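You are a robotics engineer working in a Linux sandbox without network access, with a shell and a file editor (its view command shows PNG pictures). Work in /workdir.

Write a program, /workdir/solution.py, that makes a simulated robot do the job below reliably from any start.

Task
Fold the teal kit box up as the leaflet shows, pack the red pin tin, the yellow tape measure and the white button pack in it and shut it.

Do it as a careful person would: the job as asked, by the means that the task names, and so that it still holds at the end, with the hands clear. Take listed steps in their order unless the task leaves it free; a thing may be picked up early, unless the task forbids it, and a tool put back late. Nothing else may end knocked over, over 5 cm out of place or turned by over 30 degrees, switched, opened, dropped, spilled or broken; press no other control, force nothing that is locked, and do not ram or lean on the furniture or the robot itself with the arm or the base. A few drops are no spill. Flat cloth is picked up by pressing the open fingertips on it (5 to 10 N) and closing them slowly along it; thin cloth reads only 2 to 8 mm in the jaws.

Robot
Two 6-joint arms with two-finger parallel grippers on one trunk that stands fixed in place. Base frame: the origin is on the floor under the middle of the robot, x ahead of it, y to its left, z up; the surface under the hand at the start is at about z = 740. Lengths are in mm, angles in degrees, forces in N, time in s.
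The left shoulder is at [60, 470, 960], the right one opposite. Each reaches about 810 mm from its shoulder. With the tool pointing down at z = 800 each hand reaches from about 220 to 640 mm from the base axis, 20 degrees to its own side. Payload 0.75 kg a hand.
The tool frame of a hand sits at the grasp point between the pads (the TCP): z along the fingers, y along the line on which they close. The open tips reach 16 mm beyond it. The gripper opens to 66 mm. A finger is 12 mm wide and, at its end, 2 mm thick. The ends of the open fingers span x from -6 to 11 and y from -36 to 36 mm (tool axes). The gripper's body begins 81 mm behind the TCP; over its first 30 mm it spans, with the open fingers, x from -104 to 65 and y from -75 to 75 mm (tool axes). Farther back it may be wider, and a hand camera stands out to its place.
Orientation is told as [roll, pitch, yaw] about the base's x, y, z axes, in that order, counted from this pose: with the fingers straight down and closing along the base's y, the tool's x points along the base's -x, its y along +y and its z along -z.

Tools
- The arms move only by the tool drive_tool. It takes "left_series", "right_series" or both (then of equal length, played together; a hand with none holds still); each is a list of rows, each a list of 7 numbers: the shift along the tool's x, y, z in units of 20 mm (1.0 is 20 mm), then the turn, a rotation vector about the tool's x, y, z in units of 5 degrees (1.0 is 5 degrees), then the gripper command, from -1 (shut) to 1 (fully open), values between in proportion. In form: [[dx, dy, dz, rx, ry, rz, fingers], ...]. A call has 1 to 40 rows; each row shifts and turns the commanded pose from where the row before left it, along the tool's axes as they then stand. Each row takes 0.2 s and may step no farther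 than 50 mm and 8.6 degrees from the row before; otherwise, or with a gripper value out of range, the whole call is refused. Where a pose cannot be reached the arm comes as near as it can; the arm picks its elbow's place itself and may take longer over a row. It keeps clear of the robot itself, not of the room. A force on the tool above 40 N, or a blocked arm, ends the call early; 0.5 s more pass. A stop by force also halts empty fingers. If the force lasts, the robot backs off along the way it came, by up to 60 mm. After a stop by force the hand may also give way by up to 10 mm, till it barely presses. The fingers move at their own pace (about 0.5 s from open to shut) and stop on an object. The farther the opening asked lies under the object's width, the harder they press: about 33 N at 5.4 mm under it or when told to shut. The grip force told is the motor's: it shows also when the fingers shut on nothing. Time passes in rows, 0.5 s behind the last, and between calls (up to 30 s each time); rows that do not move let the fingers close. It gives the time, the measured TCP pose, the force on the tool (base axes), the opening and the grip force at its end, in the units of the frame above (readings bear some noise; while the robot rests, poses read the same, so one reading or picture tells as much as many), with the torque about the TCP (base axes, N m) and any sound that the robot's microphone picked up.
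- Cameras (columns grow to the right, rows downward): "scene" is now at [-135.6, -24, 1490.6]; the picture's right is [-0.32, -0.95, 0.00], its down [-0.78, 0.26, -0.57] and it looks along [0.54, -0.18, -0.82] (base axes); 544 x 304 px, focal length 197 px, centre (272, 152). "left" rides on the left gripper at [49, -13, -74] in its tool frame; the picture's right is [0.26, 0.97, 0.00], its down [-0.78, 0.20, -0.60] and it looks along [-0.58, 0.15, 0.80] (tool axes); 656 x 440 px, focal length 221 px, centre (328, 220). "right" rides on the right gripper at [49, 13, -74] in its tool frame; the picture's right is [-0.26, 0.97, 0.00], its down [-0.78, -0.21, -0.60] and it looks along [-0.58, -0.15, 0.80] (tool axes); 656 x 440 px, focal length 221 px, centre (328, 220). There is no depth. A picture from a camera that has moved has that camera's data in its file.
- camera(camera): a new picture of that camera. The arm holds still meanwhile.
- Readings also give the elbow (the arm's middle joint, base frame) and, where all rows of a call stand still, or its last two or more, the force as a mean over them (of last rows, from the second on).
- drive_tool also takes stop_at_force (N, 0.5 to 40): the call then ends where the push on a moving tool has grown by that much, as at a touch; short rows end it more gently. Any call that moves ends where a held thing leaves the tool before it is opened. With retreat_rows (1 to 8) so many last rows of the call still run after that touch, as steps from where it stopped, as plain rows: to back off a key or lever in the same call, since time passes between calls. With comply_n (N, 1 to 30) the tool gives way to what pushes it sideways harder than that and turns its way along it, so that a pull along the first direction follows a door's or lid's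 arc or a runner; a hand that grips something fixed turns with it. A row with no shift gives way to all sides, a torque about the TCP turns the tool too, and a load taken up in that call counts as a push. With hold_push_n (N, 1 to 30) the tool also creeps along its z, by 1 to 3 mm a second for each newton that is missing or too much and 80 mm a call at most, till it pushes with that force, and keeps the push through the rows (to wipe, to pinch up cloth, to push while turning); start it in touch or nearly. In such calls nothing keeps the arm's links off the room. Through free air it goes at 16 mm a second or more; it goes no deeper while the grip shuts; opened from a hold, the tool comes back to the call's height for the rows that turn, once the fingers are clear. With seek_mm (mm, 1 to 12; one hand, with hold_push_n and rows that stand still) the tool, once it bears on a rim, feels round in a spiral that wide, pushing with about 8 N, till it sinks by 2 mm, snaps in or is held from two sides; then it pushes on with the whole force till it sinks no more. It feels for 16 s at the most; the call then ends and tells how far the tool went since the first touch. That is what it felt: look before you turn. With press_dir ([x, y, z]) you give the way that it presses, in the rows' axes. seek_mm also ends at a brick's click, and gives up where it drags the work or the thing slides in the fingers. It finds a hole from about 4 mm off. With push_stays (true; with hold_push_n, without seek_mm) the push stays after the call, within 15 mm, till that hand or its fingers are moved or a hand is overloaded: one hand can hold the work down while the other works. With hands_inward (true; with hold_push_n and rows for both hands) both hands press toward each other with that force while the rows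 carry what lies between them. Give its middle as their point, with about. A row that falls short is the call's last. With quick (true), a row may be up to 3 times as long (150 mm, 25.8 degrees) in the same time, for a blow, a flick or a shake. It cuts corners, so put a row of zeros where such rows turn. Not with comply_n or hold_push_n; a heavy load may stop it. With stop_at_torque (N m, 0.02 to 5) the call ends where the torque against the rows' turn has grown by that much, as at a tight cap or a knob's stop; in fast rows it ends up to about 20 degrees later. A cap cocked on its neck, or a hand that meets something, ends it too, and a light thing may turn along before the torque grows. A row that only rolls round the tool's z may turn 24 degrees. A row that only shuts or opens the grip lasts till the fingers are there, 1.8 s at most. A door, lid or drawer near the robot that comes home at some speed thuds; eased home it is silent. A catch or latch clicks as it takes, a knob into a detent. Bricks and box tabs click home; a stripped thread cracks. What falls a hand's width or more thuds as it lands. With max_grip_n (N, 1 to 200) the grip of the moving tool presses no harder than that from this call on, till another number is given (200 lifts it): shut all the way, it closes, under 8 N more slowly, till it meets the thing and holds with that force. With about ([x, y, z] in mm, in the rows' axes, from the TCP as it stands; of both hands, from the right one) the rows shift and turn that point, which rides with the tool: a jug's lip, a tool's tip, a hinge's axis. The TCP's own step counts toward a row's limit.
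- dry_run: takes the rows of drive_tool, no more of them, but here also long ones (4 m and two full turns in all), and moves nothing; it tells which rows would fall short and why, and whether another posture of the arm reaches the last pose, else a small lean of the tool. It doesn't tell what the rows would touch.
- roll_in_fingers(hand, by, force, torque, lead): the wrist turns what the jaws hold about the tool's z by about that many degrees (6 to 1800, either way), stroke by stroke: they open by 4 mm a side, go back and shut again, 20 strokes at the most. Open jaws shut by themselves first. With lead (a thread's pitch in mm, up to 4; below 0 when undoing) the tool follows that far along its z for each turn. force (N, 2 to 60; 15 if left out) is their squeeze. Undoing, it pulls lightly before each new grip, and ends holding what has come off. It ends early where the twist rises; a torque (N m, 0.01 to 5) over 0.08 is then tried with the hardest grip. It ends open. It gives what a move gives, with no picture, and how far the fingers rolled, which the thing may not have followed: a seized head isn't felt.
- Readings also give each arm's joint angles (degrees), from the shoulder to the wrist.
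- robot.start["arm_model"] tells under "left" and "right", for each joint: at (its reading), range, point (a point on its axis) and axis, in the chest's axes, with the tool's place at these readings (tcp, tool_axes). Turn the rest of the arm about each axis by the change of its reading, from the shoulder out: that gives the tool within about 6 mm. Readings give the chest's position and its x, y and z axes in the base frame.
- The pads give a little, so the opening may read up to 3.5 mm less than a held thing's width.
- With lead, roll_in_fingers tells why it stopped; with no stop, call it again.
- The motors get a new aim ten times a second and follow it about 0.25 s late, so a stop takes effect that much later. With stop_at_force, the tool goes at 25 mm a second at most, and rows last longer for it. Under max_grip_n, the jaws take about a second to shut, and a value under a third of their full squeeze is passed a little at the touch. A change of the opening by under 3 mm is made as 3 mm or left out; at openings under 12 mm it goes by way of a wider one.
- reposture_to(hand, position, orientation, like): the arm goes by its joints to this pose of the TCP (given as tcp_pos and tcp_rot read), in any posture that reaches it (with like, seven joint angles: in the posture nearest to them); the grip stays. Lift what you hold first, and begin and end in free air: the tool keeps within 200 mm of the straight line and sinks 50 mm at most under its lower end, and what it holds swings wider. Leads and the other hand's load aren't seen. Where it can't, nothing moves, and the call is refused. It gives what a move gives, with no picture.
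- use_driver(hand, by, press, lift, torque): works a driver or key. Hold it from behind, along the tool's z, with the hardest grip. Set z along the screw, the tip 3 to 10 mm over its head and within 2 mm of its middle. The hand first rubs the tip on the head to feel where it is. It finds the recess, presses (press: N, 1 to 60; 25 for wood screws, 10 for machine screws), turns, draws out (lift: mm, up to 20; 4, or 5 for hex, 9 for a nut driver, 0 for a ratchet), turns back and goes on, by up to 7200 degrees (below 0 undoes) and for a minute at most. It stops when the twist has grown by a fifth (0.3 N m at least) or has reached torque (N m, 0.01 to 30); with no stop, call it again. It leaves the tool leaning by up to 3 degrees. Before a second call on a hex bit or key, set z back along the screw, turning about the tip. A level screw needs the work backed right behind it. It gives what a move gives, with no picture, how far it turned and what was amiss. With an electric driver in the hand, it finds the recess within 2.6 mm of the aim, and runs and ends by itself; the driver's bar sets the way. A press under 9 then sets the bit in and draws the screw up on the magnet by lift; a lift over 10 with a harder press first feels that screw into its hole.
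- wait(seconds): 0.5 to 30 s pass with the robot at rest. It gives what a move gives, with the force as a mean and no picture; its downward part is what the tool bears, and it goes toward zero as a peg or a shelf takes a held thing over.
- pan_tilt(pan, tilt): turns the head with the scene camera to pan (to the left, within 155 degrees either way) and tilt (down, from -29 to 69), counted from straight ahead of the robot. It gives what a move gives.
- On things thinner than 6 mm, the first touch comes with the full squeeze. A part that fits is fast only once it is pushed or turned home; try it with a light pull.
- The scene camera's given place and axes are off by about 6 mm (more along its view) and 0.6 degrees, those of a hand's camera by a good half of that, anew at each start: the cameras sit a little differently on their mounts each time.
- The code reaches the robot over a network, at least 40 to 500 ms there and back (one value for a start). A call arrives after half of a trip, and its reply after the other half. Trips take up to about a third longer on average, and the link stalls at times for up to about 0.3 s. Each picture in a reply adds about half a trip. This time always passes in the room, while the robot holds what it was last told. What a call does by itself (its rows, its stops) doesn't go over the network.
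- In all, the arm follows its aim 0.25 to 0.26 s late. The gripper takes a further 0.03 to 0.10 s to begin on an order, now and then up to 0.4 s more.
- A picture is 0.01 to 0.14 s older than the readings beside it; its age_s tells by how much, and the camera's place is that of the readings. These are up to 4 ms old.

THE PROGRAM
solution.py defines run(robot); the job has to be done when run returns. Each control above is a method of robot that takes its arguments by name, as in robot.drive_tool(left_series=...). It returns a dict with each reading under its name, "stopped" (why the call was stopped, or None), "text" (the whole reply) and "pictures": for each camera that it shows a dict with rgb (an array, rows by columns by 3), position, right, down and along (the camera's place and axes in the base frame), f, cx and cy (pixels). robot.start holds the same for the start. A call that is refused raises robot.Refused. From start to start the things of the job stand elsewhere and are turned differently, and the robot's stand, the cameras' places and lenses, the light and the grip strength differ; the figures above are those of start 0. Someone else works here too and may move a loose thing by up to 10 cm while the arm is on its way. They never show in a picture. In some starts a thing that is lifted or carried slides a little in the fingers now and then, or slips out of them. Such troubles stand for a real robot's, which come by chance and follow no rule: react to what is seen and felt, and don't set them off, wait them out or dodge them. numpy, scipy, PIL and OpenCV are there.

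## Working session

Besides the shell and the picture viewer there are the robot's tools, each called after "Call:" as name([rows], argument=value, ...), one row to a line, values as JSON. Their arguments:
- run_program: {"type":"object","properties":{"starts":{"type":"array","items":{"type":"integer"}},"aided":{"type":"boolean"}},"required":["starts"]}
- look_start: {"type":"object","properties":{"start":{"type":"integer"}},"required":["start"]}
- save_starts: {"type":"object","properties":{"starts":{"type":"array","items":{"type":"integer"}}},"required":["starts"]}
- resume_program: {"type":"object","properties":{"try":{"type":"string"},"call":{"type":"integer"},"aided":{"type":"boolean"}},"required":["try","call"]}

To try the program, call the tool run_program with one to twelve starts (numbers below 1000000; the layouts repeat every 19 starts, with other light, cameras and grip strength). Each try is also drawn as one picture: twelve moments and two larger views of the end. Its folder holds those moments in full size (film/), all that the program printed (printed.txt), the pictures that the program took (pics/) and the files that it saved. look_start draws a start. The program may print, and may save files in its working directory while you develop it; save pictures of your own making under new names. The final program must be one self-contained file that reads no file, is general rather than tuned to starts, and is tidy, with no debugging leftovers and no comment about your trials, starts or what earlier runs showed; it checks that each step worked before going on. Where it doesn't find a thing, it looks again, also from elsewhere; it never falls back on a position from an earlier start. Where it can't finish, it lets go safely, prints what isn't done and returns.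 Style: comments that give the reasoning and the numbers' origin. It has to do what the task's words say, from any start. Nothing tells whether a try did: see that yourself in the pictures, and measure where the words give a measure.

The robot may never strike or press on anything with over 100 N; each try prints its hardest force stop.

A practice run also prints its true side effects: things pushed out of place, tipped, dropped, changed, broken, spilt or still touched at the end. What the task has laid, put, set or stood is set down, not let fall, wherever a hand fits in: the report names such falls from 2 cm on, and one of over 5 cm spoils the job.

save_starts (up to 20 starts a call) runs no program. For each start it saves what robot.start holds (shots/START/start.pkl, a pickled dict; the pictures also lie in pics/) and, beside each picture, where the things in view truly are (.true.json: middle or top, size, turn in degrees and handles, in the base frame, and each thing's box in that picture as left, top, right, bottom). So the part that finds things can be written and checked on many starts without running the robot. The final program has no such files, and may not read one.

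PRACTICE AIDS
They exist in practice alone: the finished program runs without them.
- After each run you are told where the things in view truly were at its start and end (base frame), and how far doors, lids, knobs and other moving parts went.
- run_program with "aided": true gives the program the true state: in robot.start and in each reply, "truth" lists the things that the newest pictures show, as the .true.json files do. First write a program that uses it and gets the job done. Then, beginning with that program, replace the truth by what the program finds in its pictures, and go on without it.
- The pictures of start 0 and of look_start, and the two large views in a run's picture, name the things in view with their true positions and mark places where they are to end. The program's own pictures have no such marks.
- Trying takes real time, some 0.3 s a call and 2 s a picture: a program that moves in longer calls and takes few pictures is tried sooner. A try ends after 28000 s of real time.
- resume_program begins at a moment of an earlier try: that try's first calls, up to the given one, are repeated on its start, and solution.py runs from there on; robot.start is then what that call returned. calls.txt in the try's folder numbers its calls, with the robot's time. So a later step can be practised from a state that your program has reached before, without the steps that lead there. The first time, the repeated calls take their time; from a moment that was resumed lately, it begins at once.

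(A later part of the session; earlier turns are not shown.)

```bash
cd /workdir/dev; ls; wc -l src/*.py *.py; cat r.py; cat variant.py; ls /workdir | head -50
```

```text
a_core.py
all.sh
b_vision.py
ba.py
build.sh
c_motion.py
cal.py
devtools.py
e1.py
env.py
fing.py
hinges.py
kin.py
lg
lib0.py
lib1.py
mont.py
off.py
old
r.py
rect.py
rob0.py
spy.py
src
st.py
stiff.py
stub.py
test1.py
trk.py
trk2.py
trueposes.npy
truth.py
util.py
variant.py
x33.py
x34.py
   241 src/a_core.py
   277 src/b_vision.py
   215 src/c_motion.py
   186 src/d_room.py
   166 src/e_place.py
   180 src/f_stroke.py
   294 src/g_tray.py
   146 src/h_lid.py
    68 src/i_pack.py
    56 src/j_job.py
   220 a_core.py
   277 b_vision.py
    70 ba.py
   186 c_motion.py
    26 cal.py
    52 devtools.py
    31 e1.py
    13 env.py
    45 fing.py
    22 hinges.py
    41 kin.py
    17 lib0.py
    23 lib1.py
    20 mont.py
     5 off.py
    12 r.py
    17 rect.py
    46 rob0.py
    78 spy.py
    24 st.py
    27 stiff.py
    53 stub.py
    11 test1.py
    13 trk.py
     9 trk2.py
    38 truth.py
    15 util.py
     1 variant.py
    58 x33.py
    81 x34.py
  3360 total
def run(robot):
    if robot.start['t'] > 100:
        VARIANT.update(limit=robot.start['t'] + 150, tries=0)
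        return stages(job_from(robot, '043_start130', 'fold_ears'), 'lock_front', 'lock_front')
    k = layout_of(robot); VARIANT.update(limit=270)
    job = begin(robot)
    try:
        for name in ('far', 'far wing', 'tuck', 'near wing', 'near') * 3:
            if job.box[name] < 15 and job.choose(strokes_on(name))[0] > -3:
                k += 1; VARIANT['G'], VARIANT['drag'] = ((7, 4), (5.5, 6), (8.5, 3))[k % 3]; before = job.box[name]
                job.lift(name, *job.get_ready(strokes_on(name))); print(name, VARIANT['G'], before, '->', job.box[name])
    except Exception as e: log(traceback.format_exc()); print(repr(e))
VARIANT = dict(side=(170, 200, 20), lead=3, pinch=((3, 14), (10, 22), (18, 30)), tries=1, tuck=(88, 84, 165), limit=1250, G=7, drag=4, upright=0)
__pycache__
dev
pics
runs
shots
solution.py
start0
v
```

```bash
cd /workdir/dev; cat src/a_core.py src/c_motion.py
```

```text
import re

import cv2
import numpy as np
from scipy.ndimage import map_coordinates
from scipy.optimize import least_squares
from scipy.spatial.transform import Rotation

X, Y, Z = np.eye(3)
HANDS = ('left', 'right')
TABLE = 740.0


class Failed(Exception):
    """A step did not work, even when tried again."""


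def vec(*values):
    return np.array(values, float)


def unit(v):
    return np.asarray(v, float) / np.linalg.norm(v)


def rot(axis, degrees):
    """The matrix of a turn about a unit axis; for an array of angles, a stack of them."""
    x, y, z = axis
    angle = np.radians(degrees)[..., None, None]
    cross = np.array([[0, -z, y], [z, 0, -x], [-y, x, 0]])
    return np.eye(3) + np.sin(angle) * cross + (1 - np.cos(angle)) * (cross @ cross)


def sin(degrees):
    return np.sin(np.radians(degrees))


def cos(degrees):
    return np.cos(np.radians(degrees))


def angle_of(y, x):
    return np.degrees(np.arctan2(y, x))


def length(v):
    return np.linalg.norm(v, axis=-1)


def turn_by(rotvec):
    return Rotation.from_rotvec(np.radians(rotvec)).as_matrix()


def turn_of(R):
    return np.degrees(Rotation.from_matrix(R).as_rotvec())


def wrap(degrees):
    return (degrees + 180.0) % 360.0 - 180.0


# ---------------------------------------------------------------------------------------------
# The arms. Link lengths and joint ranges are those of robot.start["arm_model"].
# ---------------------------------------------------------------------------------------------
UPPER_ARM = vec(59.55, 0, 300)
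FOREARM = 300.0
WRIST_TO_TCP = 199.8
# The elbow is kept 9 degrees short of the stretched arm, which it makes at 11, and the wrist 8 degrees
# short of straight, where its two rolls would whirl round.
JOINT_RANGE = np.array([[-175, 175], [-104, 70], [20, 178], [-175, 175], [8, 126], [-175, 175]], float)
FLANGE = np.array([[0, 0, 1], [0, 1, 0], [-1, 0, 0]], float)
FINGERS_DOWN = np.diag([-1.0, 1.0, -1.0])
# The middle of the fingers' ends in the tool frame. All poses of the plan are poses of this point.
TIP = vec(4.3, 0, 16.3)
SIDE = {'left': 1, 'right': -1}


def shoulder(hand):
    return vec(60, 470 * SIDE[hand], 960)


def chain(hand, q):
    """The TCP's place and axes, and a point and the axis of each joint, at the joint angles q."""
    s, p = SIDE[hand], shoulder(hand)
    R = rot(Z, -s * q[..., 0]) @ rot(Y, q[..., 1])
    joints = [(p, -s * Z), (p, R[..., 1])]
    p, R = p + R @ UPPER_ARM, R @ rot(Y, q[..., 2] - 90)
    joints.append((p, R[..., 1]))
    p, R = p + FOREARM * R[..., 0], R @ rot(X, -s * q[..., 3])
    joints += [(p, -s * R[..., 0]), (p, R[..., 1])]
    R = R @ rot(Y, q[..., 4]) @ rot(X, -s * q[..., 5])
    joints.append((p, -s * R[..., 0]))
    return p + WRIST_TO_TCP * R[..., 0], R @ FLANGE, joints


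def joint_angles(hand, p, R):
    """The joint angles, elbow up and wrist bent forward, that put the TCP at a pose. For a pose that
    is too far the arm comes out stretched, which lies beyond the elbow's range."""
    s = SIDE[hand]
    w = p - WRIST_TO_TCP * R[..., 2] - shoulder(hand)
    a, b = length(UPPER_ARM), FOREARM
    d = np.clip(length(w), 20, a + b - 1e-6)
    heading, rise = angle_of(w[..., 1], w[..., 0]), angle_of(w[..., 2], length(w[..., :2]))
    upper = rise + np.degrees(np.arccos((a * a + d * d - b * b) / (2 * a * d)))
    fore = rise - np.degrees(np.arccos((b * b + d * d - a * a) / (2 * b * d)))
    lift = 90 - upper - angle_of(UPPER_ARM[0], UPPER_ARM[2])
    M = rot(Y, fore) @ rot(Z, -heading) @ R @ FLANGE.T
    roll, spin = angle_of(M[..., 1, 0], -M[..., 2, 0]), angle_of(M[..., 0, 1], M[..., 0, 2])
    bend = angle_of(length(M[..., 0, 1:]), M[..., 0, 0])
    return np.stack([-s * heading, lift, 90 - fore - lift, -s * roll, bend, -s * spin], axis=-1)


def read_pose(reply, hand):
    R = Rotation.from_euler('xyz', reply[hand + '_tcp_rot'], degrees=True).as_matrix() @ FINGERS_DOWN
    return np.array(reply[hand + '_tcp_pos'], float), R


class Calibration:
    """What lies between an arm's readings and its true pose: the zeros of its six joints (degrees),
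    a shift of its foot (mm), and the shift and turn of the camera on its mount."""
    SPREAD = np.r_[[2.5] * 6, [5.0] * 3, [3.0] * 3, [0.3] * 3]

    def __init__(self, hand, values=None):
        self.hand = hand
        self.values = np.zeros(15) if values is None else values

    def tip(self, q):
        p, R, _ = chain(self.hand, q + self.values[:6])
        return p + self.values[6:9] + R @ TIP, R

    def joints(self, p, R):
        return joint_angles(self.hand, p - R @ TIP - self.values[6:9], R) - self.values[:6]

    def mount(self):
        """The camera's place and its axes (right, down, along) in the tool frame, as the task gives them."""
        s = SIDE[self.hand]
        along = unit(vec(-0.575, 0.1525 * s, 0.8038))
        right = unit(np.cross(along, Z) * -1)
        axes = np.column_stack([-right, np.cross(along, -right), along])
        return vec(49, -13 * s, -73.8) + self.values[9:12], turn_by(self.values[12:]) @ axes

    def camera(self, q):
        p, R = self.tip(q)
        place, axes = self.mount()
        return p + R @ (place - TIP), R @ axes


# ---------------------------------------------------------------------------------------------
# The box. Its frame has u across the blank, v from the front wall toward the lid, and its origin
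# on the table under the middle of the floor. The outlines are measured on the flat blank (mm).
# ---------------------------------------------------------------------------------------------
CARD = 2.9
HALF_WIDTH, HALF_DEPTH, WALL = 89.0, 76.6, 51.0
EAR_CREASE, EAR_END = 73.3, 132.5
TOP_CREASE, INNER_CREASE, INNER_END = -127.7, -134.4, -182.7
LID_CREASE, TUCK_CREASE, TUCK_END = 127.6, 271.3, 315.4
WING_CREASE, WING_END = 84.5, 127.7


class Panel:
    """A stiff piece of the blank. It turns about a crease that runs through a point, and lies on
    the outward side of it; a positive angle lifts it off the table."""

    def __init__(self, name, parent, crease, outward, outline):
        self.name, self.parent = name, parent
        self.crease, self.outward = vec(*crease, CARD / 2), vec(*outward, 0)
        self.axis = np.cross(self.outward, Z)
        outline = np.array(outline, float)
        area = np.sum(outline[:, 0] * np.roll(outline[:, 1], -1) - outline[:, 1] * np.roll(outline[:, 0], -1))
        self.outline = outline if area > 0 else outline[::-1]


def make_panels():
    def both(half):
        return half + [(-u, v) for u, v in half[::-1]]

    panels = [
        Panel('floor', None, (0, 0), (0, 0), both([(89.8, -HALF_DEPTH), (89.8, HALF_DEPTH)])),
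        Panel('front', 'floor', (0, -HALF_DEPTH), (0, -1), both([(89.8, TOP_CREASE), (89.8, -HALF_DEPTH)])),
        Panel('top', 'front', (0, TOP_CREASE), (0, -1), both([(89.8, INNER_CREASE), (89.8, TOP_CREASE)])),
        Panel('inner', 'top', (0, INNER_CREASE), (0, -1), both([(83.2, INNER_END), (86.1, INNER_CREASE)])),
        Panel('back', 'floor', (0, HALF_DEPTH), (0, 1), both([(89.8, HALF_DEPTH), (89.8, LID_CREASE)])),
        Panel('lid', 'back', (0, LID_CREASE), (0, 1), both([(85, LID_CREASE), (85, TUCK_CREASE)])),
        Panel('tuck', 'lid', (0, TUCK_CREASE), (0, 1), both([(80.3, TUCK_CREASE), (68.2, TUCK_END)]))]
    for name, s in (('far', 1), ('near', -1)):
        panels.append(Panel(name, 'floor', (s * HALF_WIDTH, 0), (s, 0), [
            (s * u, v) for u, v in [(HALF_WIDTH, -74), (140, -74), (140, 74), (HALF_WIDTH, 74)]]))
        for end, t in (('front', -1), ('back', 1)):
            panels.append(Panel(f'{name} {end} ear', name, (0, t * EAR_CREASE), (0, t), [
                (s * u, t * v) for u, v in [(91.7, EAR_CREASE), (138.1, EAR_CREASE), (138.1, 112.7),
                                            (128.1, EAR_END), (91.7, EAR_END)]]))
        panels.append(Panel(f'{name} wing', 'lid', (s * WING_CREASE, 0), (s, 0), [
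            (s * u, v) for u, v in [(WING_CREASE, 135.2), (96.8, 138.9), (108.8, 150), (118.1, 164.4),
                                    (WING_END, 181.5), (WING_END, 248.8), (WING_CREASE, 265.9)]]))
    return {panel.name: panel for panel in panels}


PANELS = make_panels()


class Box:
    """Where the box lies (x, y, yaw) and how far each crease is folded (degrees), by name."""

    def __init__(self, state):
        self.state = {**{name: 0.0 for name in PANELS if name != 'floor'}, **state}
        self.R = rot(Z, self.state['yaw'])
        self.origin = vec(self.state['x'], self.state['y'], TABLE)
        self._frames = {'floor': (self.origin, self.R)}

    def __getitem__(self, name):
        return self.state[name]

    def but(self, changes=(), **more):
        return Box({**self.state, **dict(changes), **more})

    @property
    def placing(self):
        return vec(self['x'], self['y'], self['yaw'])

    def placed(self, placing):
        return self.but(zip(('x', 'y', 'yaw'), placing))

    def frame(self, name):
        """The shift and turn that take a point of the flat blank to its place on this panel."""
        if name not in self._frames:
            panel = PANELS[name]
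            p, R = self.frame(panel.parent)
            turned = R @ rot(panel.axis, self.state[name])
            self._frames[name] = (p + (R - turned) @ panel.crease, turned)
        return self._frames[name]

    def at(self, u, v, height=0.0, panel='floor'):
        p, R = self.frame(panel)
        return p + R @ vec(u, v, height)

    def inward(self, panel):
        """The direction in which a push on a panel's outer face folds it."""
        return self.frame(panel)[1][:, 2]

    def local(self, point):
        return (point - self.origin) @ self.R


# ---------------------------------------------------------------------------------------------
# Moving. Plans are made for the true fingertips; the calibration turns them into joint angles,
# and the command leads those by each joint's sag and friction.
# ---------------------------------------------------------------------------------------------
FULL_OPENING = 66.0
# Motor torque for each degree that a joint is held off its command (N m).
JOINT_STIFFNESS = vec(1.2, 3.9, 3.3, 0.3, 1.8, 0.3)


class Pose:
    """Where the fingertips are to be: their middle, the tool's axes, their opening (mm), and the
    force (N) and moment (N mm) with which they are to bear on what they touch there."""

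    def __init__(self, p, R, opening, push=(0, 0, 0), twist=(0, 0, 0)):
        self.p, self.R, self.opening = np.array(p, float), R, opening
        self.push, self.twist = np.array(push, float), np.array(twist, float)

    def but(self, **changes):
        return Pose(**{**vars(self), **changes})

    def shifted(self, by):
        return self.but(p=self.p + by)

    def free(self, above=0.0):
        return self.but(p=self.p + above * Z, push=0 * Z, twist=0 * Z)

    def placed(self, placing):
        """From the frame of a box to that of the room; for an array of placings, a stack of poses."""
        R = rot(Z, placing[..., 2])
        return Pose(R @ self.p + placing * [1, 1, 0], R @ self.R, self.opening, R @ self.push, R @ self.twist)

    def finger(self, direction):
        """The tip of the finger that lies toward a direction."""
        return self.p + self.R[:, 1] * np.sign(self.R[:, 1] @ direction) * self.opening / 2

    def steps_to(self, other, step):
        """How many rows lead to another pose, at step mm a row (a degree counts as 4 mm)."""
        turn = length(turn_of(other.R @ self.R.T))
        return int(np.ceil(max(length(other.p - self.p), 4 * turn, abs(other.opening - self.opening) / 2,
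                               length(other.push - self.push), 1e-6) / step))

    def toward(self, other, share):
        between = {key: value + (vars(other)[key] - value) * share for key, value in vars(self).items()}
        return Pose(**{**between, 'R': turn_by(turn_of(other.R @ self.R.T) * share) @ self.R})


def aim(heading, elevation, spin=0.0):
    """Tool axes for fingers that point toward a heading and so many degrees below the level. With no
    spin they close level and the hand camera is underneath; with 90 they close in an upright plane."""
    return rot(Z, heading) @ rot(Y, elevation - 90) @ rot(Z, spin) @ FINGERS_DOWN


def inside_range(q):
    """By how many degrees the joint that is nearest to an end of its range stays short of it."""
    return np.minimum(q - JOINT_RANGE[:, 0], JOINT_RANGE[:, 1] - q).min(-1)


class Arm:
    def __init__(self, hand, reply):
        self.hand, self.cal = hand, Calibration(hand)
        # For each joint: its steady lag and its lag by friction (degrees), and how sure these are.
        self.lag = np.column_stack([np.zeros(6), [0.3, 0.65, 0.55, 0.1, 0.15, 0.4]])
        self.doubt = np.tile(np.diag([0.5, 0.2]) ** 2, (6, 1, 1))
        self.read(reply)
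        self.restart(reply)

    def read(self, reply):
        self.q = joint_angles(self.hand, *read_pose(reply, self.hand))
        self.opening = reply[self.hand + '_opening']
        self.force = np.array(reply[self.hand + '_contact_force'])

    def restart(self, reply):
        """At the start and after a stop, the robot takes the measured pose as its command."""
        self.command = read_pose(reply, self.hand)
        self.goal, self.sense, self.ahead = self.pose, np.zeros(6), np.zeros(3)
        self.doubt[:, 0, 0] += 0.3 ** 2

    @property
    def pose(self):
        return Pose(*self.cal.tip(self.q), self.opening)

    def joints(self, pose):
        return self.cal.joints(pose.p, pose.R)

    def reaches(self, pose):
        return inside_range(self.joints(pose)) > 1

    def swing(self, start, end):
        """Poses from one to another, on the way that turns each joint evenly."""
        first, last = self.joints(start), self.joints(end)
        count = max(start.steps_to(end, 30), int(np.abs(last - first).max() / 7) + 1)
        return [Pose(*self.cal.tip(first + (last - first) * t), start.opening + (end.opening - start.opening) * t)
                for t in np.linspace(0, 1, count + 1)]

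    def give(self, q, pose):
        """How far the joints yield to the load on the fingertips."""
        p, R, joints = chain(self.hand, q)
        moments = [np.sum(axis * (np.cross(p + R @ TIP - point, pose.push) + pose.twist), -1) for point, axis in joints]
        return np.stack(moments, -1) / 1000 / JOINT_STIFFNESS

    def rows(self, path, quick=False):
        """The rows of drive_tool for a list of poses. Keeps track of the command that they leave."""
        rows, last = [], self.q
        for pose in path:
            q = self.joints(pose)
            if inside_range(q) < -8.5:
                raise Failed(f'the {self.hand} arm does not reach {np.round(pose.p)}')
            self.sense = np.clip(self.sense + (q - last) / 0.08, -1, 1)
            p, R, _ = chain(self.hand, q + self.lag[:, 0] + self.lag[:, 1] * self.sense + self.give(q, pose))
            shift, turn = (p - self.command[0]) @ self.command[1], turn_of(self.command[1].T @ R)
            # A row may be 50 mm and 8.6 degrees long, a quick one thrice that; the next row makes up for the rest.
            share = min(1, (3 if quick else 1) / max(length(shift) / 49, length(turn) / 8.4, 0.1))
            self.command = (self.command[0] + self.command[1] @ shift * share, self.command[1] @ turn_by(turn * share))
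            grip = np.clip(2 * pose.opening / FULL_OPENING - 1, -1, 1)
            rows.append([float(v) for v in (*(shift * share / 20), *(turn * share / 5), grip)])
            self.doubt[:, 0, 0] += 0.04 ** 2 * length(shift) / 10
            self.goal, last = pose, q
        return rows

    def learn(self, before):
        """After a move through free air, a Kalman filter takes the miss of each joint into its lags."""
        behind = joint_angles(self.hand, *self.command) - self.q
        # With the wrist nearly straight, its two rolls cannot be told apart.
        for j in range(6) if self.q[4] > 20 else (0, 1, 2):
            seen = vec(1, self.sense[j])
            surprise = behind[j] - seen @ self.lag[j]
            slid = (self.q[j] - before[j]) * self.sense[j] > 0.05
            if abs(self.sense[j]) == 1 and (slid or surprise * self.sense[j] > 0):
                gain = self.doubt[j] @ seen / (seen @ self.doubt[j] @ seen + 0.1 ** 2)
                self.lag[j] += gain * surprise
                self.lag[j, 1] = np.clip(self.lag[j, 1], 0, 1.3)
                self.doubt[j] += np.diag([0.04, 0.015]) ** 2 - np.outer(gain, seen @ self.doubt[j])


class Body:
    """The robot: both arms and the cameras."""

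    def __init__(self, robot):
        self.robot, self.reply = robot, robot.start
        self.arms = {hand: Arm(hand, robot.start) for hand in HANDS}
        self.scene_error = np.zeros(6)
        self.heard, self.looked = '', False

    def play(self, paths, free=False, **options):
        """Runs a list of poses, one for each row, on one or both hands. Tells whether it ran to its end."""
        count, first = max(map(len, paths.values())), 0
        paths = {hand: path + path[-1:] * (count - len(path)) for hand, path in paths.items()}
        while first < count:
            before = {hand: self.arms[hand].q for hand in paths}
            series = {hand + '_series': self.arms[hand].rows(path[first:first + 40], 'quick' in options)
                      for hand, path in paths.items()}
            self.reply = self.robot.drive_tool(**series, **options)
            text = self.reply['text']
            self.heard, self.looked = self.heard + text, False
            for arm in self.arms.values():
                arm.read(self.reply)
            if self.reply['stopped'] or 'approached as far as' in text:
                for hand in paths:
                    self.arms[hand].restart(self.reply)
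                # A flap that slides off a finger counts as a lost load; that is no reason to stop.
                lost = re.search(r'stopped in row (\d+).*left the tool', text)
                if not lost or free:
                    return False
                first += max(int(lost.group(1)) - 2, 1)
                continue
            for hand in paths if free else ():
                self.arms[hand].learn(before[hand])
            first += 40
        return True

    def path(self, hand, poses, step):
        path, last = [], self.arms[hand].goal
        for pose in poses:
            count = last.steps_to(pose, step)
            path += [last.toward(pose, (i + 1) / count) for i in range(count)]
            last = pose
        return path

    def move(self, hand, *poses, step=4.0, **options):
        """Takes a hand through poses at step mm a row, where it may touch things."""
        return self.play({hand: self.path(hand, poses, step)}, **options)

    def follow(self, hand, poses, every=1, limit=(14, 10), step=6.0, **options):
        """Takes a hand through poses under load. The arm is soft, so after every few poses its command is
        set further ahead by a share of what it lacks, up to a limit (mm; sideways, and up or down)."""
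        arm = self.arms[hand]
        for first in range(0, len(poses), every):
            some = poses[first:first + every]
            if not self.move(hand, *[pose.shifted(arm.ahead) for pose in some], step=step, **options):
                return False
            ahead = arm.ahead + 0.65 * (some[-1].p - arm.pose.p)
            arm.ahead = vec(*ahead[:2] * min(1, limit[0] / max(length(ahead[:2]), 1e-6)), np.clip(ahead[2], -limit[1], limit[1]))
        return True

    def fly(self, hand, *poses, step=20.0, within=None):
        """Takes a hand through poses in free air, and then closes in on the last to within so many mm."""
        arm, path = self.arms[hand], self.path(hand, poses, step)
        arm.ahead = np.zeros(3)
        done = self.play({hand: path + path[-1:]}, free=True)
        for _ in range(4):
            if not done or within is None or length(arm.pose.p - poses[-1].p) < within:
                break
            done = self.play({hand: [poses[-1]] * 2}, free=True)
        return done

    def look(self, name):
        picture, self.looked = self.robot.camera(camera=name)['pictures'][name], True
        if name not in HANDS:
            return View(name, picture)
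        return View(name, picture, self.arms[name].q, self.arms[name].opening)

    def camera(self, view):
        return self.arms[view.name].cal.camera(view.q) if view.name in HANDS else moved(view.given, self.scene_error)
```

```bash
cd /workdir/dev; cat src/d_room.py src/e_place.py
```

```text
# ---------------------------------------------------------------------------------------------
# Keeping clear. The hand is a few blocks in the tool frame, as (x, |y|, distance behind the tips).
# ---------------------------------------------------------------------------------------------
HAND_BLOCKS = np.array([[[-30, -1, 97], [31, 75, 141]],      # the rail of the fingers
                        [[28, -1, 81], [61, 34, 108]],       # the hand camera
                        [[-108, -1, 111], [-28, 23, 158]],   # the housing opposite to it
                        [[-36, -1, 141], [32, 34, 240]]],    # the wrist
                       float)
BLOCK_POINTS = np.array([(x, y, -back) for low, high in HAND_BLOCKS for x in (low[0], high[0])
                         for y in (-high[1], high[1]) for back in (low[2], high[2])])
# The robot stops a hand that, by its own readings, comes nearer to its deck than this x, below this height.
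DECK_EDGE, DECK_TOP = 177.0, 885.0
# A margin (mm) that is good enough; more counts for nothing.
AMPLE = 12.0


def block_gap(points, low, high):
    """The least distance of some points from a block; below 0 if one is inside."""
    beyond = np.maximum(low - points, points - high)
    return (length(np.maximum(beyond, 0)) + np.minimum(beyond.max(-1), 0)).min(-1, initial=np.inf)


def hand_gap(pose, points):
    """How far the nearest of some points is from a hand. A finger is a wedge 51 mm long."""
    local = (points - pose.p) @ pose.R * [1, 1, -1]
    local[:, 1] = np.abs(local[:, 1])
    k = np.clip(local[:, 2:], 0, 51)
    finger = (vec(-4.7, pose.opening / 2, 0) + k * [-0.37, 0.1, 0],
              vec(4.7, pose.opening / 2 + 2.3, 97) + k * [0.41, 0.42, 0])
    return min(block_gap(local, low, high) for low, high in (finger, *HAND_BLOCKS))


def hand_points(pose):
    """The corners of a hand's blocks, and then points on the backs of its fingers."""
    fingers = [(x, s * (pose.opening / 2 + 2.3 + 0.42 * k), -k) for s in (1, -1)
               for x, k in ((-24, 51), (26, 51), (0, 24), (0, 0))]
    return pose.p[..., None, :] + np.vstack([BLOCK_POINTS, fingers]) @ np.swapaxes(pose.R, -1, -2)


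def hands_gap(a, b):
    """The margin between two hands; the robot itself keeps them some 15 mm apart."""
    def outline(pose):
        corners = hand_points(pose)
        blocks = corners[:len(BLOCK_POINTS)].reshape(-1, 8, 1, 3)
        return np.vstack([corners, ((blocks + blocks.transpose(0, 2, 1, 3)) / 2).reshape(-1, 3)])
    return min(hand_gap(a, outline(b)), hand_gap(b, outline(a))) - 18


def box_points(box, without=()):
    """Points along the edges of the box's panels."""
    frames = [(box.frame(name), EDGES[name][0]) for name in PANELS if name not in without]
    return np.vstack([p + points @ R.T for (p, R), points in frames])


def raised(box, without=()):
    points = box_points(box, without)
    return points[points[:, 2] > TABLE + 8]


def clearance(poses, points):
    """The least gap that some poses of a hand leave to some points and, but for the fingers, to the table."""
    return min(min(hand_gap(pose, points), hand_points(pose)[:len(BLOCK_POINTS), 2].min() - TABLE + 5) for pose in poses)


def touching(point, R, push, toward=-Z):
    """The pose in which the shut fingertips bear on a point, with the corner that lies toward a direction."""
    return Pose(point - R[:, 0] * np.clip(8 * toward @ R[:, 0], -1, 1) * 4.7, R, 0, push)


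def facing(hand, point):
    """The heading from a hand's shoulder to a point."""
    return angle_of(*(point - shoulder(hand))[1::-1])


def other(hand):
    return HANDS[hand == 'left']


class Leaflet:
    """It stands on a foot line 420 mm long, is 265 mm high and leans back by 30 degrees."""

    def __init__(self, foot, yaw):
        self.foot, self.R = vec(foot[0], foot[1], TABLE), rot(Z, yaw)

    def gap(self, points, beside=0.0):
        local = (points - self.foot) @ self.R
        local[..., 0] = local[..., 0] * cos(30) - local[..., 2] * sin(30)
        return block_gap(local, vec(0, -210 - beside, -50), vec(400, 210 + beside, 265 + beside)) - 4


class Board:
    """The notions board, 100 by 270 mm, taken as high as the things on it."""

    def __init__(self, centre, yaw):
        self.centre, self.R = vec(centre[0], centre[1], TABLE), rot(Z, yaw)

    def gap(self, points):
        return block_gap((points - self.centre) @ self.R, vec(-50, -135, -50), vec(50, 135, 31))


class Room:
    """The robot among the things on the table: what leaves room, and how a hand gets somewhere."""
    PARK = {'left': Pose((330, 520, 1000), aim(-30, 80), FULL_OPENING),
            'right': Pose((330, -330, 980), aim(50, 75), FULL_OPENING)}

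    def __init__(self, body):
        self.body, self.arms = body, body.arms
        self.box = self.leaflet = self.board = None

    def margin(self, hand, pose, fingers_clear=True):
        """The least margin (mm) that a pose, or each of a stack, leaves to the joints' limits and the furnishings."""
        arm = self.arms[hand]
        q = arm.joints(pose)
        # A joint's degree counts as 3 mm; 4 degrees stay in hand for sag and pressing.
        reach = 3 * (inside_range(q) - 4)
        p, R, joints = chain(hand, q + arm.lag[:, 0] + arm.give(q, pose))
        corners = hand_points(pose)
        both = np.concatenate([corners + 10 * X, hand_points(pose.but(p=p + R @ TIP, R=R))], -2)
        deck = np.maximum(both[..., 0] - DECK_EDGE, both[..., 2] - DECK_TOP).min(-1)
        elbow, wrist = joints[2][0][..., None, :], joints[3][0][..., None, :]
        forearm = wrist + (elbow - wrist) * np.linspace(0, 0.6, 4)[:, None]
        # Only the hand's corners are tested, so the leaflet is taken a little wider and higher than it is.
        return np.min([reach, deck, self.leaflet.gap(corners, 20), self.leaflet.gap(forearm) - 45,
                       self.board.gap(corners[..., :None if fingers_clear else len(BLOCK_POINTS), :])], axis=0)

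    def lying_margin(self, box, placings):
        """The margin that the box itself leaves to the leaflet and the board, at each of some placings."""
        flat = box.placed(0 * Z)
        points = np.vstack([flat.at(*corner, 0, name) for name, panel in PANELS.items()
                            for corner in np.vstack([panel.outline, (panel.outline + np.roll(panel.outline, 1, 0)) / 2])])
        points = points[length(points[:, :2] / [88, 120]) > 1]
        points = points @ np.swapaxes(rot(Z, placings[..., 2]), -1, -2) + (placings * [1, 1, 0])[..., None, :]
        return np.minimum(self.leaflet.gap(points, 5), self.board.gap(points) - 4)

    def route(self, hand, pose):
        """Poses that lead up, over and down to a pose, by the lowest way that is clear."""
        arm, points, neighbour = self.arms[hand], raised(self.box), self.arms[other(hand)].goal
        start, best = arm.goal.free(), None

        def margin(at):
            gap = hands_gap(at, neighbour) if length(at.p - neighbour.p) < 520 else np.inf
            return min(self.margin(hand, at), hand_gap(at, points), gap, hand_points(at)[:, 2].min() - TABLE)

        enough = min(15, margin(start), margin(pose)) - 2
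        for height in (0, 820, 870, 930, 1010, 1080):
            ends = [end.shifted(max(height - end.p[2], 0) * Z) for end in (start, pose)]
            if height and not all(map(arm.reaches, ends)):
                continue
            over = arm.swing(*ends)
            worst = min(map(margin, over + [start.toward(ends[0], 0.5), pose.toward(ends[1], 0.5)]))
            if best is None or worst > best[0]:
                best = (worst, over + [pose])
            if worst >= enough:
                break
        return best[1] if best[0] > min(enough, 0) - 6 else None

    def go(self, hand, pose, within=None):
        """Takes a hand to a pose through free air; the other hand is parked if it bars the way."""
        for _ in range(3):
            route = self.route(hand, pose)
            if route is None and pose is not self.PARK[hand]:
                self.park(other(hand))
                route = self.route(hand, pose)
            if route is None:
                raise Failed(f'there is no clear way for the {hand} hand')
            if self.body.fly(hand, *route, step=32, within=within):
                return
            self.body.move(hand, self.arms[hand].pose.free(25), step=8)
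        raise Failed(f'the {hand} hand was stopped on its way')

    def park(self, hand):
        if length(self.arms[hand].goal.p - self.PARK[hand].p) > 5:
            self.go(hand, self.PARK[hand])

    def press(self, hand, pose):
        """Comes down on a pose from above and takes up its push."""
        self.go(hand, pose.free(10), within=2)
        self.body.move(hand, pose.free(), pose, step=4)

    def let_go(self, hand, rise=25.0):
        """Takes the push off where the hand stands, so that the springy arm does not drag the box."""
        arm = self.arms[hand]
        here = arm.pose.but(opening=arm.goal.opening)
        self.body.move(hand, here.but(push=arm.goal.push / 2), here, here.free(rise), step=6)


# ---------------------------------------------------------------------------------------------
# Placing the box. The strip between the deck and the leaflet is hardly wider than the blank, so
# before a step the box is slid, if need be, to a place that leaves room for it and for the next.
# ---------------------------------------------------------------------------------------------
# Fingers hold on card about twice as well as card holds on the table (0.8 against 0.4).
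TABLE_FRICTION, SLIDING_PRESS = 0.4, 9.0
PLACINGS = np.stack(np.meshgrid(np.arange(264, 470, 6.0), np.arange(-40, 381, 20.0), np.arange(-35, 26, 5.0)), -1).reshape(-1, 3)


class Way:
    """One way of doing a step: its settings, each hand's key poses in the frame of the box (the first is
    where it hovers and looks), and the gap that these leave to the box and between the hands.
    A step is given as a function that yields its ways for a box, the best liked first."""

    def __init__(self, settings, poses, gap):
        self.settings, self.poses, self.gap = settings, poses, gap
        if len(poses) == 2:
            self.gap = min(gap, *(hands_gap(a, b) for a in poses['left'][1:] for b in poses['right'][1:]))


def handles(hand):
    """The step of pressing on the box to slide it: the left hand on the flat lid, the right on the flat front or the floor."""
    def step(box):
        if hand == 'left':
            places = (200, 150, 245) if box['back'] < 4 else ()
        else:
            places = ((-105, -162) if box['front'] + box['top'] + box['inner'] < 5 else ()) + (-20, 25)
        points = raised(box)
        for elevation in (80, 64, 48):
            for v in places:
                for u in (0, 45, -45):
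                    for heading in (-75, -30) if hand == 'left' else (70,):
                        pose = touching(box.at(u, v, CARD), aim(heading, elevation), -SLIDING_PRESS * Z)
                        yield Way(pose, {hand: [pose]}, clearance([pose], points))
    return step


class Placer(Room):
    def rate(self, step, placings):
        """For each placing of the box, the best margin among a step's ways, and the way that has it."""
        best, chosen = np.full(len(placings), -25.0), np.full(len(placings), None)
        for way in step(self.box.placed(0 * Z)):
            margin = np.full(len(placings), min(way.gap, AMPLE))
            for hand, poses in way.poses.items():
                for pose in poses[::-1]:
                    rivals = margin > best + 1
                    if rivals.any():
                        margin[rivals] = np.minimum(margin[rivals], self.margin(hand, pose.placed(placings[rivals])))
            better = margin > best + 1
            best[better], chosen[better] = margin[better], way
            if np.all(best >= AMPLE - 1):
                break
        return best, chosen

    def choose(self, step):
        margins, ways = self.rate(step, self.box.placing[None])
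        return margins[0], ways[0]

    def best_handle(self, hand, placings):
        """The way for a hand to press on the box that has the best margin at the worst of some placings."""
        best = (-np.inf, None)
        for way in handles(hand)(self.box.placed(0 * Z)):
            margin = min(way.gap, self.margin(hand, way.settings.placed(placings)).min())
            if margin > best[0] + 1:
                best = (margin, way.settings)
            if margin > 8:
                break
        return best

    def slide_path(self, end):
        """Placings that lead from the box's to another, past the leaflet and the board: margin and list."""
        start = self.box.placing
        near = min(start[0], end[0])
        best, allowed = (-np.inf, None), min(*self.lying_margin(self.box, np.array([start, end])), 5) - 2
        for via in (start, vec(near, end[1], start[2]), vec(near, start[1], end[2]), vec(near, *np.maximum(start, end)[1:])):
            path = [start]
            for corner in (via, end):
                count = int(np.ceil(length((corner - path[-1]) * [1, 1, 4]) / 6))
                path += list(np.linspace(path[-1], corner, count + 1)[1:])
            margin = self.lying_margin(self.box, np.array(path)).min() - allowed
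            if margin > best[0]:
                best = (margin, np.array(path))
            if margin >= 0:
                break
        return best

    def best_placing(self, step, later):
        """Where the box should go for a step, with an eye to some later steps."""
        # The table ends 375 mm before the leaflet.
        placings = PLACINGS[PLACINGS[:, 0] >= min(self.box['x'], self.leaflet.foot[0] - 260)]
        lying = self.lying_margin(self.box, placings)
        placings, lying = placings[lying > 0], lying[lying > 0]
        margin = np.minimum(self.rate(step, placings)[0], lying)
        placings, margin = placings[margin > -12], margin[margin > -12]
        for hand in HANDS:
            margin = np.minimum(margin, self.rate(handles(hand), placings)[0] + 6)
        good = margin > margin.max(initial=-12) - 6
        placings, worth = placings[good], margin[good]
        # A mm of margin is worth 25 mm of sliding, and a slide that is saved about 150 mm.
        worth -= length((placings - self.box.placing) * [1, 1, 3]) / 25
        share = np.ones(len(placings))
        for following in later:
            share = np.minimum(share, np.clip((self.rate(following, placings)[0] + 2) / 10, 0, 1))
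            worth += 6 * share
        best = (-np.inf, None)
        for i in np.argsort(-worth)[:60]:
            if worth[i] <= best[0]:
                break
            ends = np.array([self.box.placing, placings[i]])
            lack = min(0, self.slide_path(placings[i])[0], *(self.best_handle(hand, ends)[0] for hand in HANDS))
            if worth[i] + 3 * lack > best[0] and lack > -8:
                best = (worth[i] + 3 * lack, placings[i])
        return best[1]

    def slide(self, placing):
        """Both hands press on the box and take it to a placing."""
        body, arms, placings = self.body, self.arms, self.slide_path(placing)[1]
        paths = {hand: list(map(self.best_handle(hand, placings)[1].placed, placings)) for hand in HANDS}
        for hand, path in paths.items():
            self.go(hand, path[0].free(70))
        self.observe(*HANDS)
        if length(self.box.placing - placings[0]) > 6:
            return
        for hand, path in paths.items():
            body.fly(hand, path[0].free(10), within=2)
        body.play({hand: body.path(hand, [path[0].free(), path[0]], 3) for hand, path in paths.items()})
        body.play({hand: [b.but(push=b.push + (b.p - a.p) / max(length(b.p - a.p), 2) * TABLE_FRICTION * SLIDING_PRESS)
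                          for a, b in zip(path, path[1:])] for hand, path in paths.items()})
        # The arms are soft, so they are led on by what they still lack.
        for _ in range(3):
            lack = {hand: (paths[hand][-1].p - arms[hand].pose.p) * [1, 1, 0] for hand in HANDS}
            if max(map(length, lack.values())) < 2.5:
                break
            body.play({hand: body.path(hand, [arms[hand].goal.shifted(lack[hand])], 3) for hand in HANDS})
        ends = {hand: paths[hand][-1].but(p=arms[hand].pose.p) for hand in HANDS}
        body.play({hand: body.path(hand, [end, end.free(), end.free(15)], 5) + body.path(hand, [end.free(70)], 20)[-3:]
                   for hand, end in ends.items()})
        self.box = self.box.placed(placing)
        self.observe(*HANDS)

    def get_ready(self, step, later=()):
        """Makes room for a step, takes the hands to where they hover for it, and looks at the box from
        there, since it may have been moved meanwhile. Gives the settings of the best way to do the step."""
        slides = 0
        for _ in range(10):
            margin, way = self.choose(step)
            if margin < -2 * slides and slides < 5:
                placing, slides = self.best_placing(step, later), slides + 1
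                if placing is not None and length(placing - self.box.placing) > 4:
                    self.slide(placing)
                continue
            if margin < -10:
                break
            hovers = {hand: poses[0].placed(self.box.placing) for hand, poses in way.poses.items()}
            away = [hand for hand, pose in hovers.items() if self.arms[hand].goal.steps_to(pose, 45) > 1]
            if not away and self.body.looked:
                return way.settings
            for hand in HANDS:
                if hand not in hovers or hand in away and len(hovers) == 2 and hands_gap(self.arms[hand].goal, hovers[other(hand)]) < 10:
                    self.park(hand)
            for hand in away:
                self.go(hand, hovers[hand])
            self.observe(*hovers)
        raise Failed('there is no room on the table for the next step')
```

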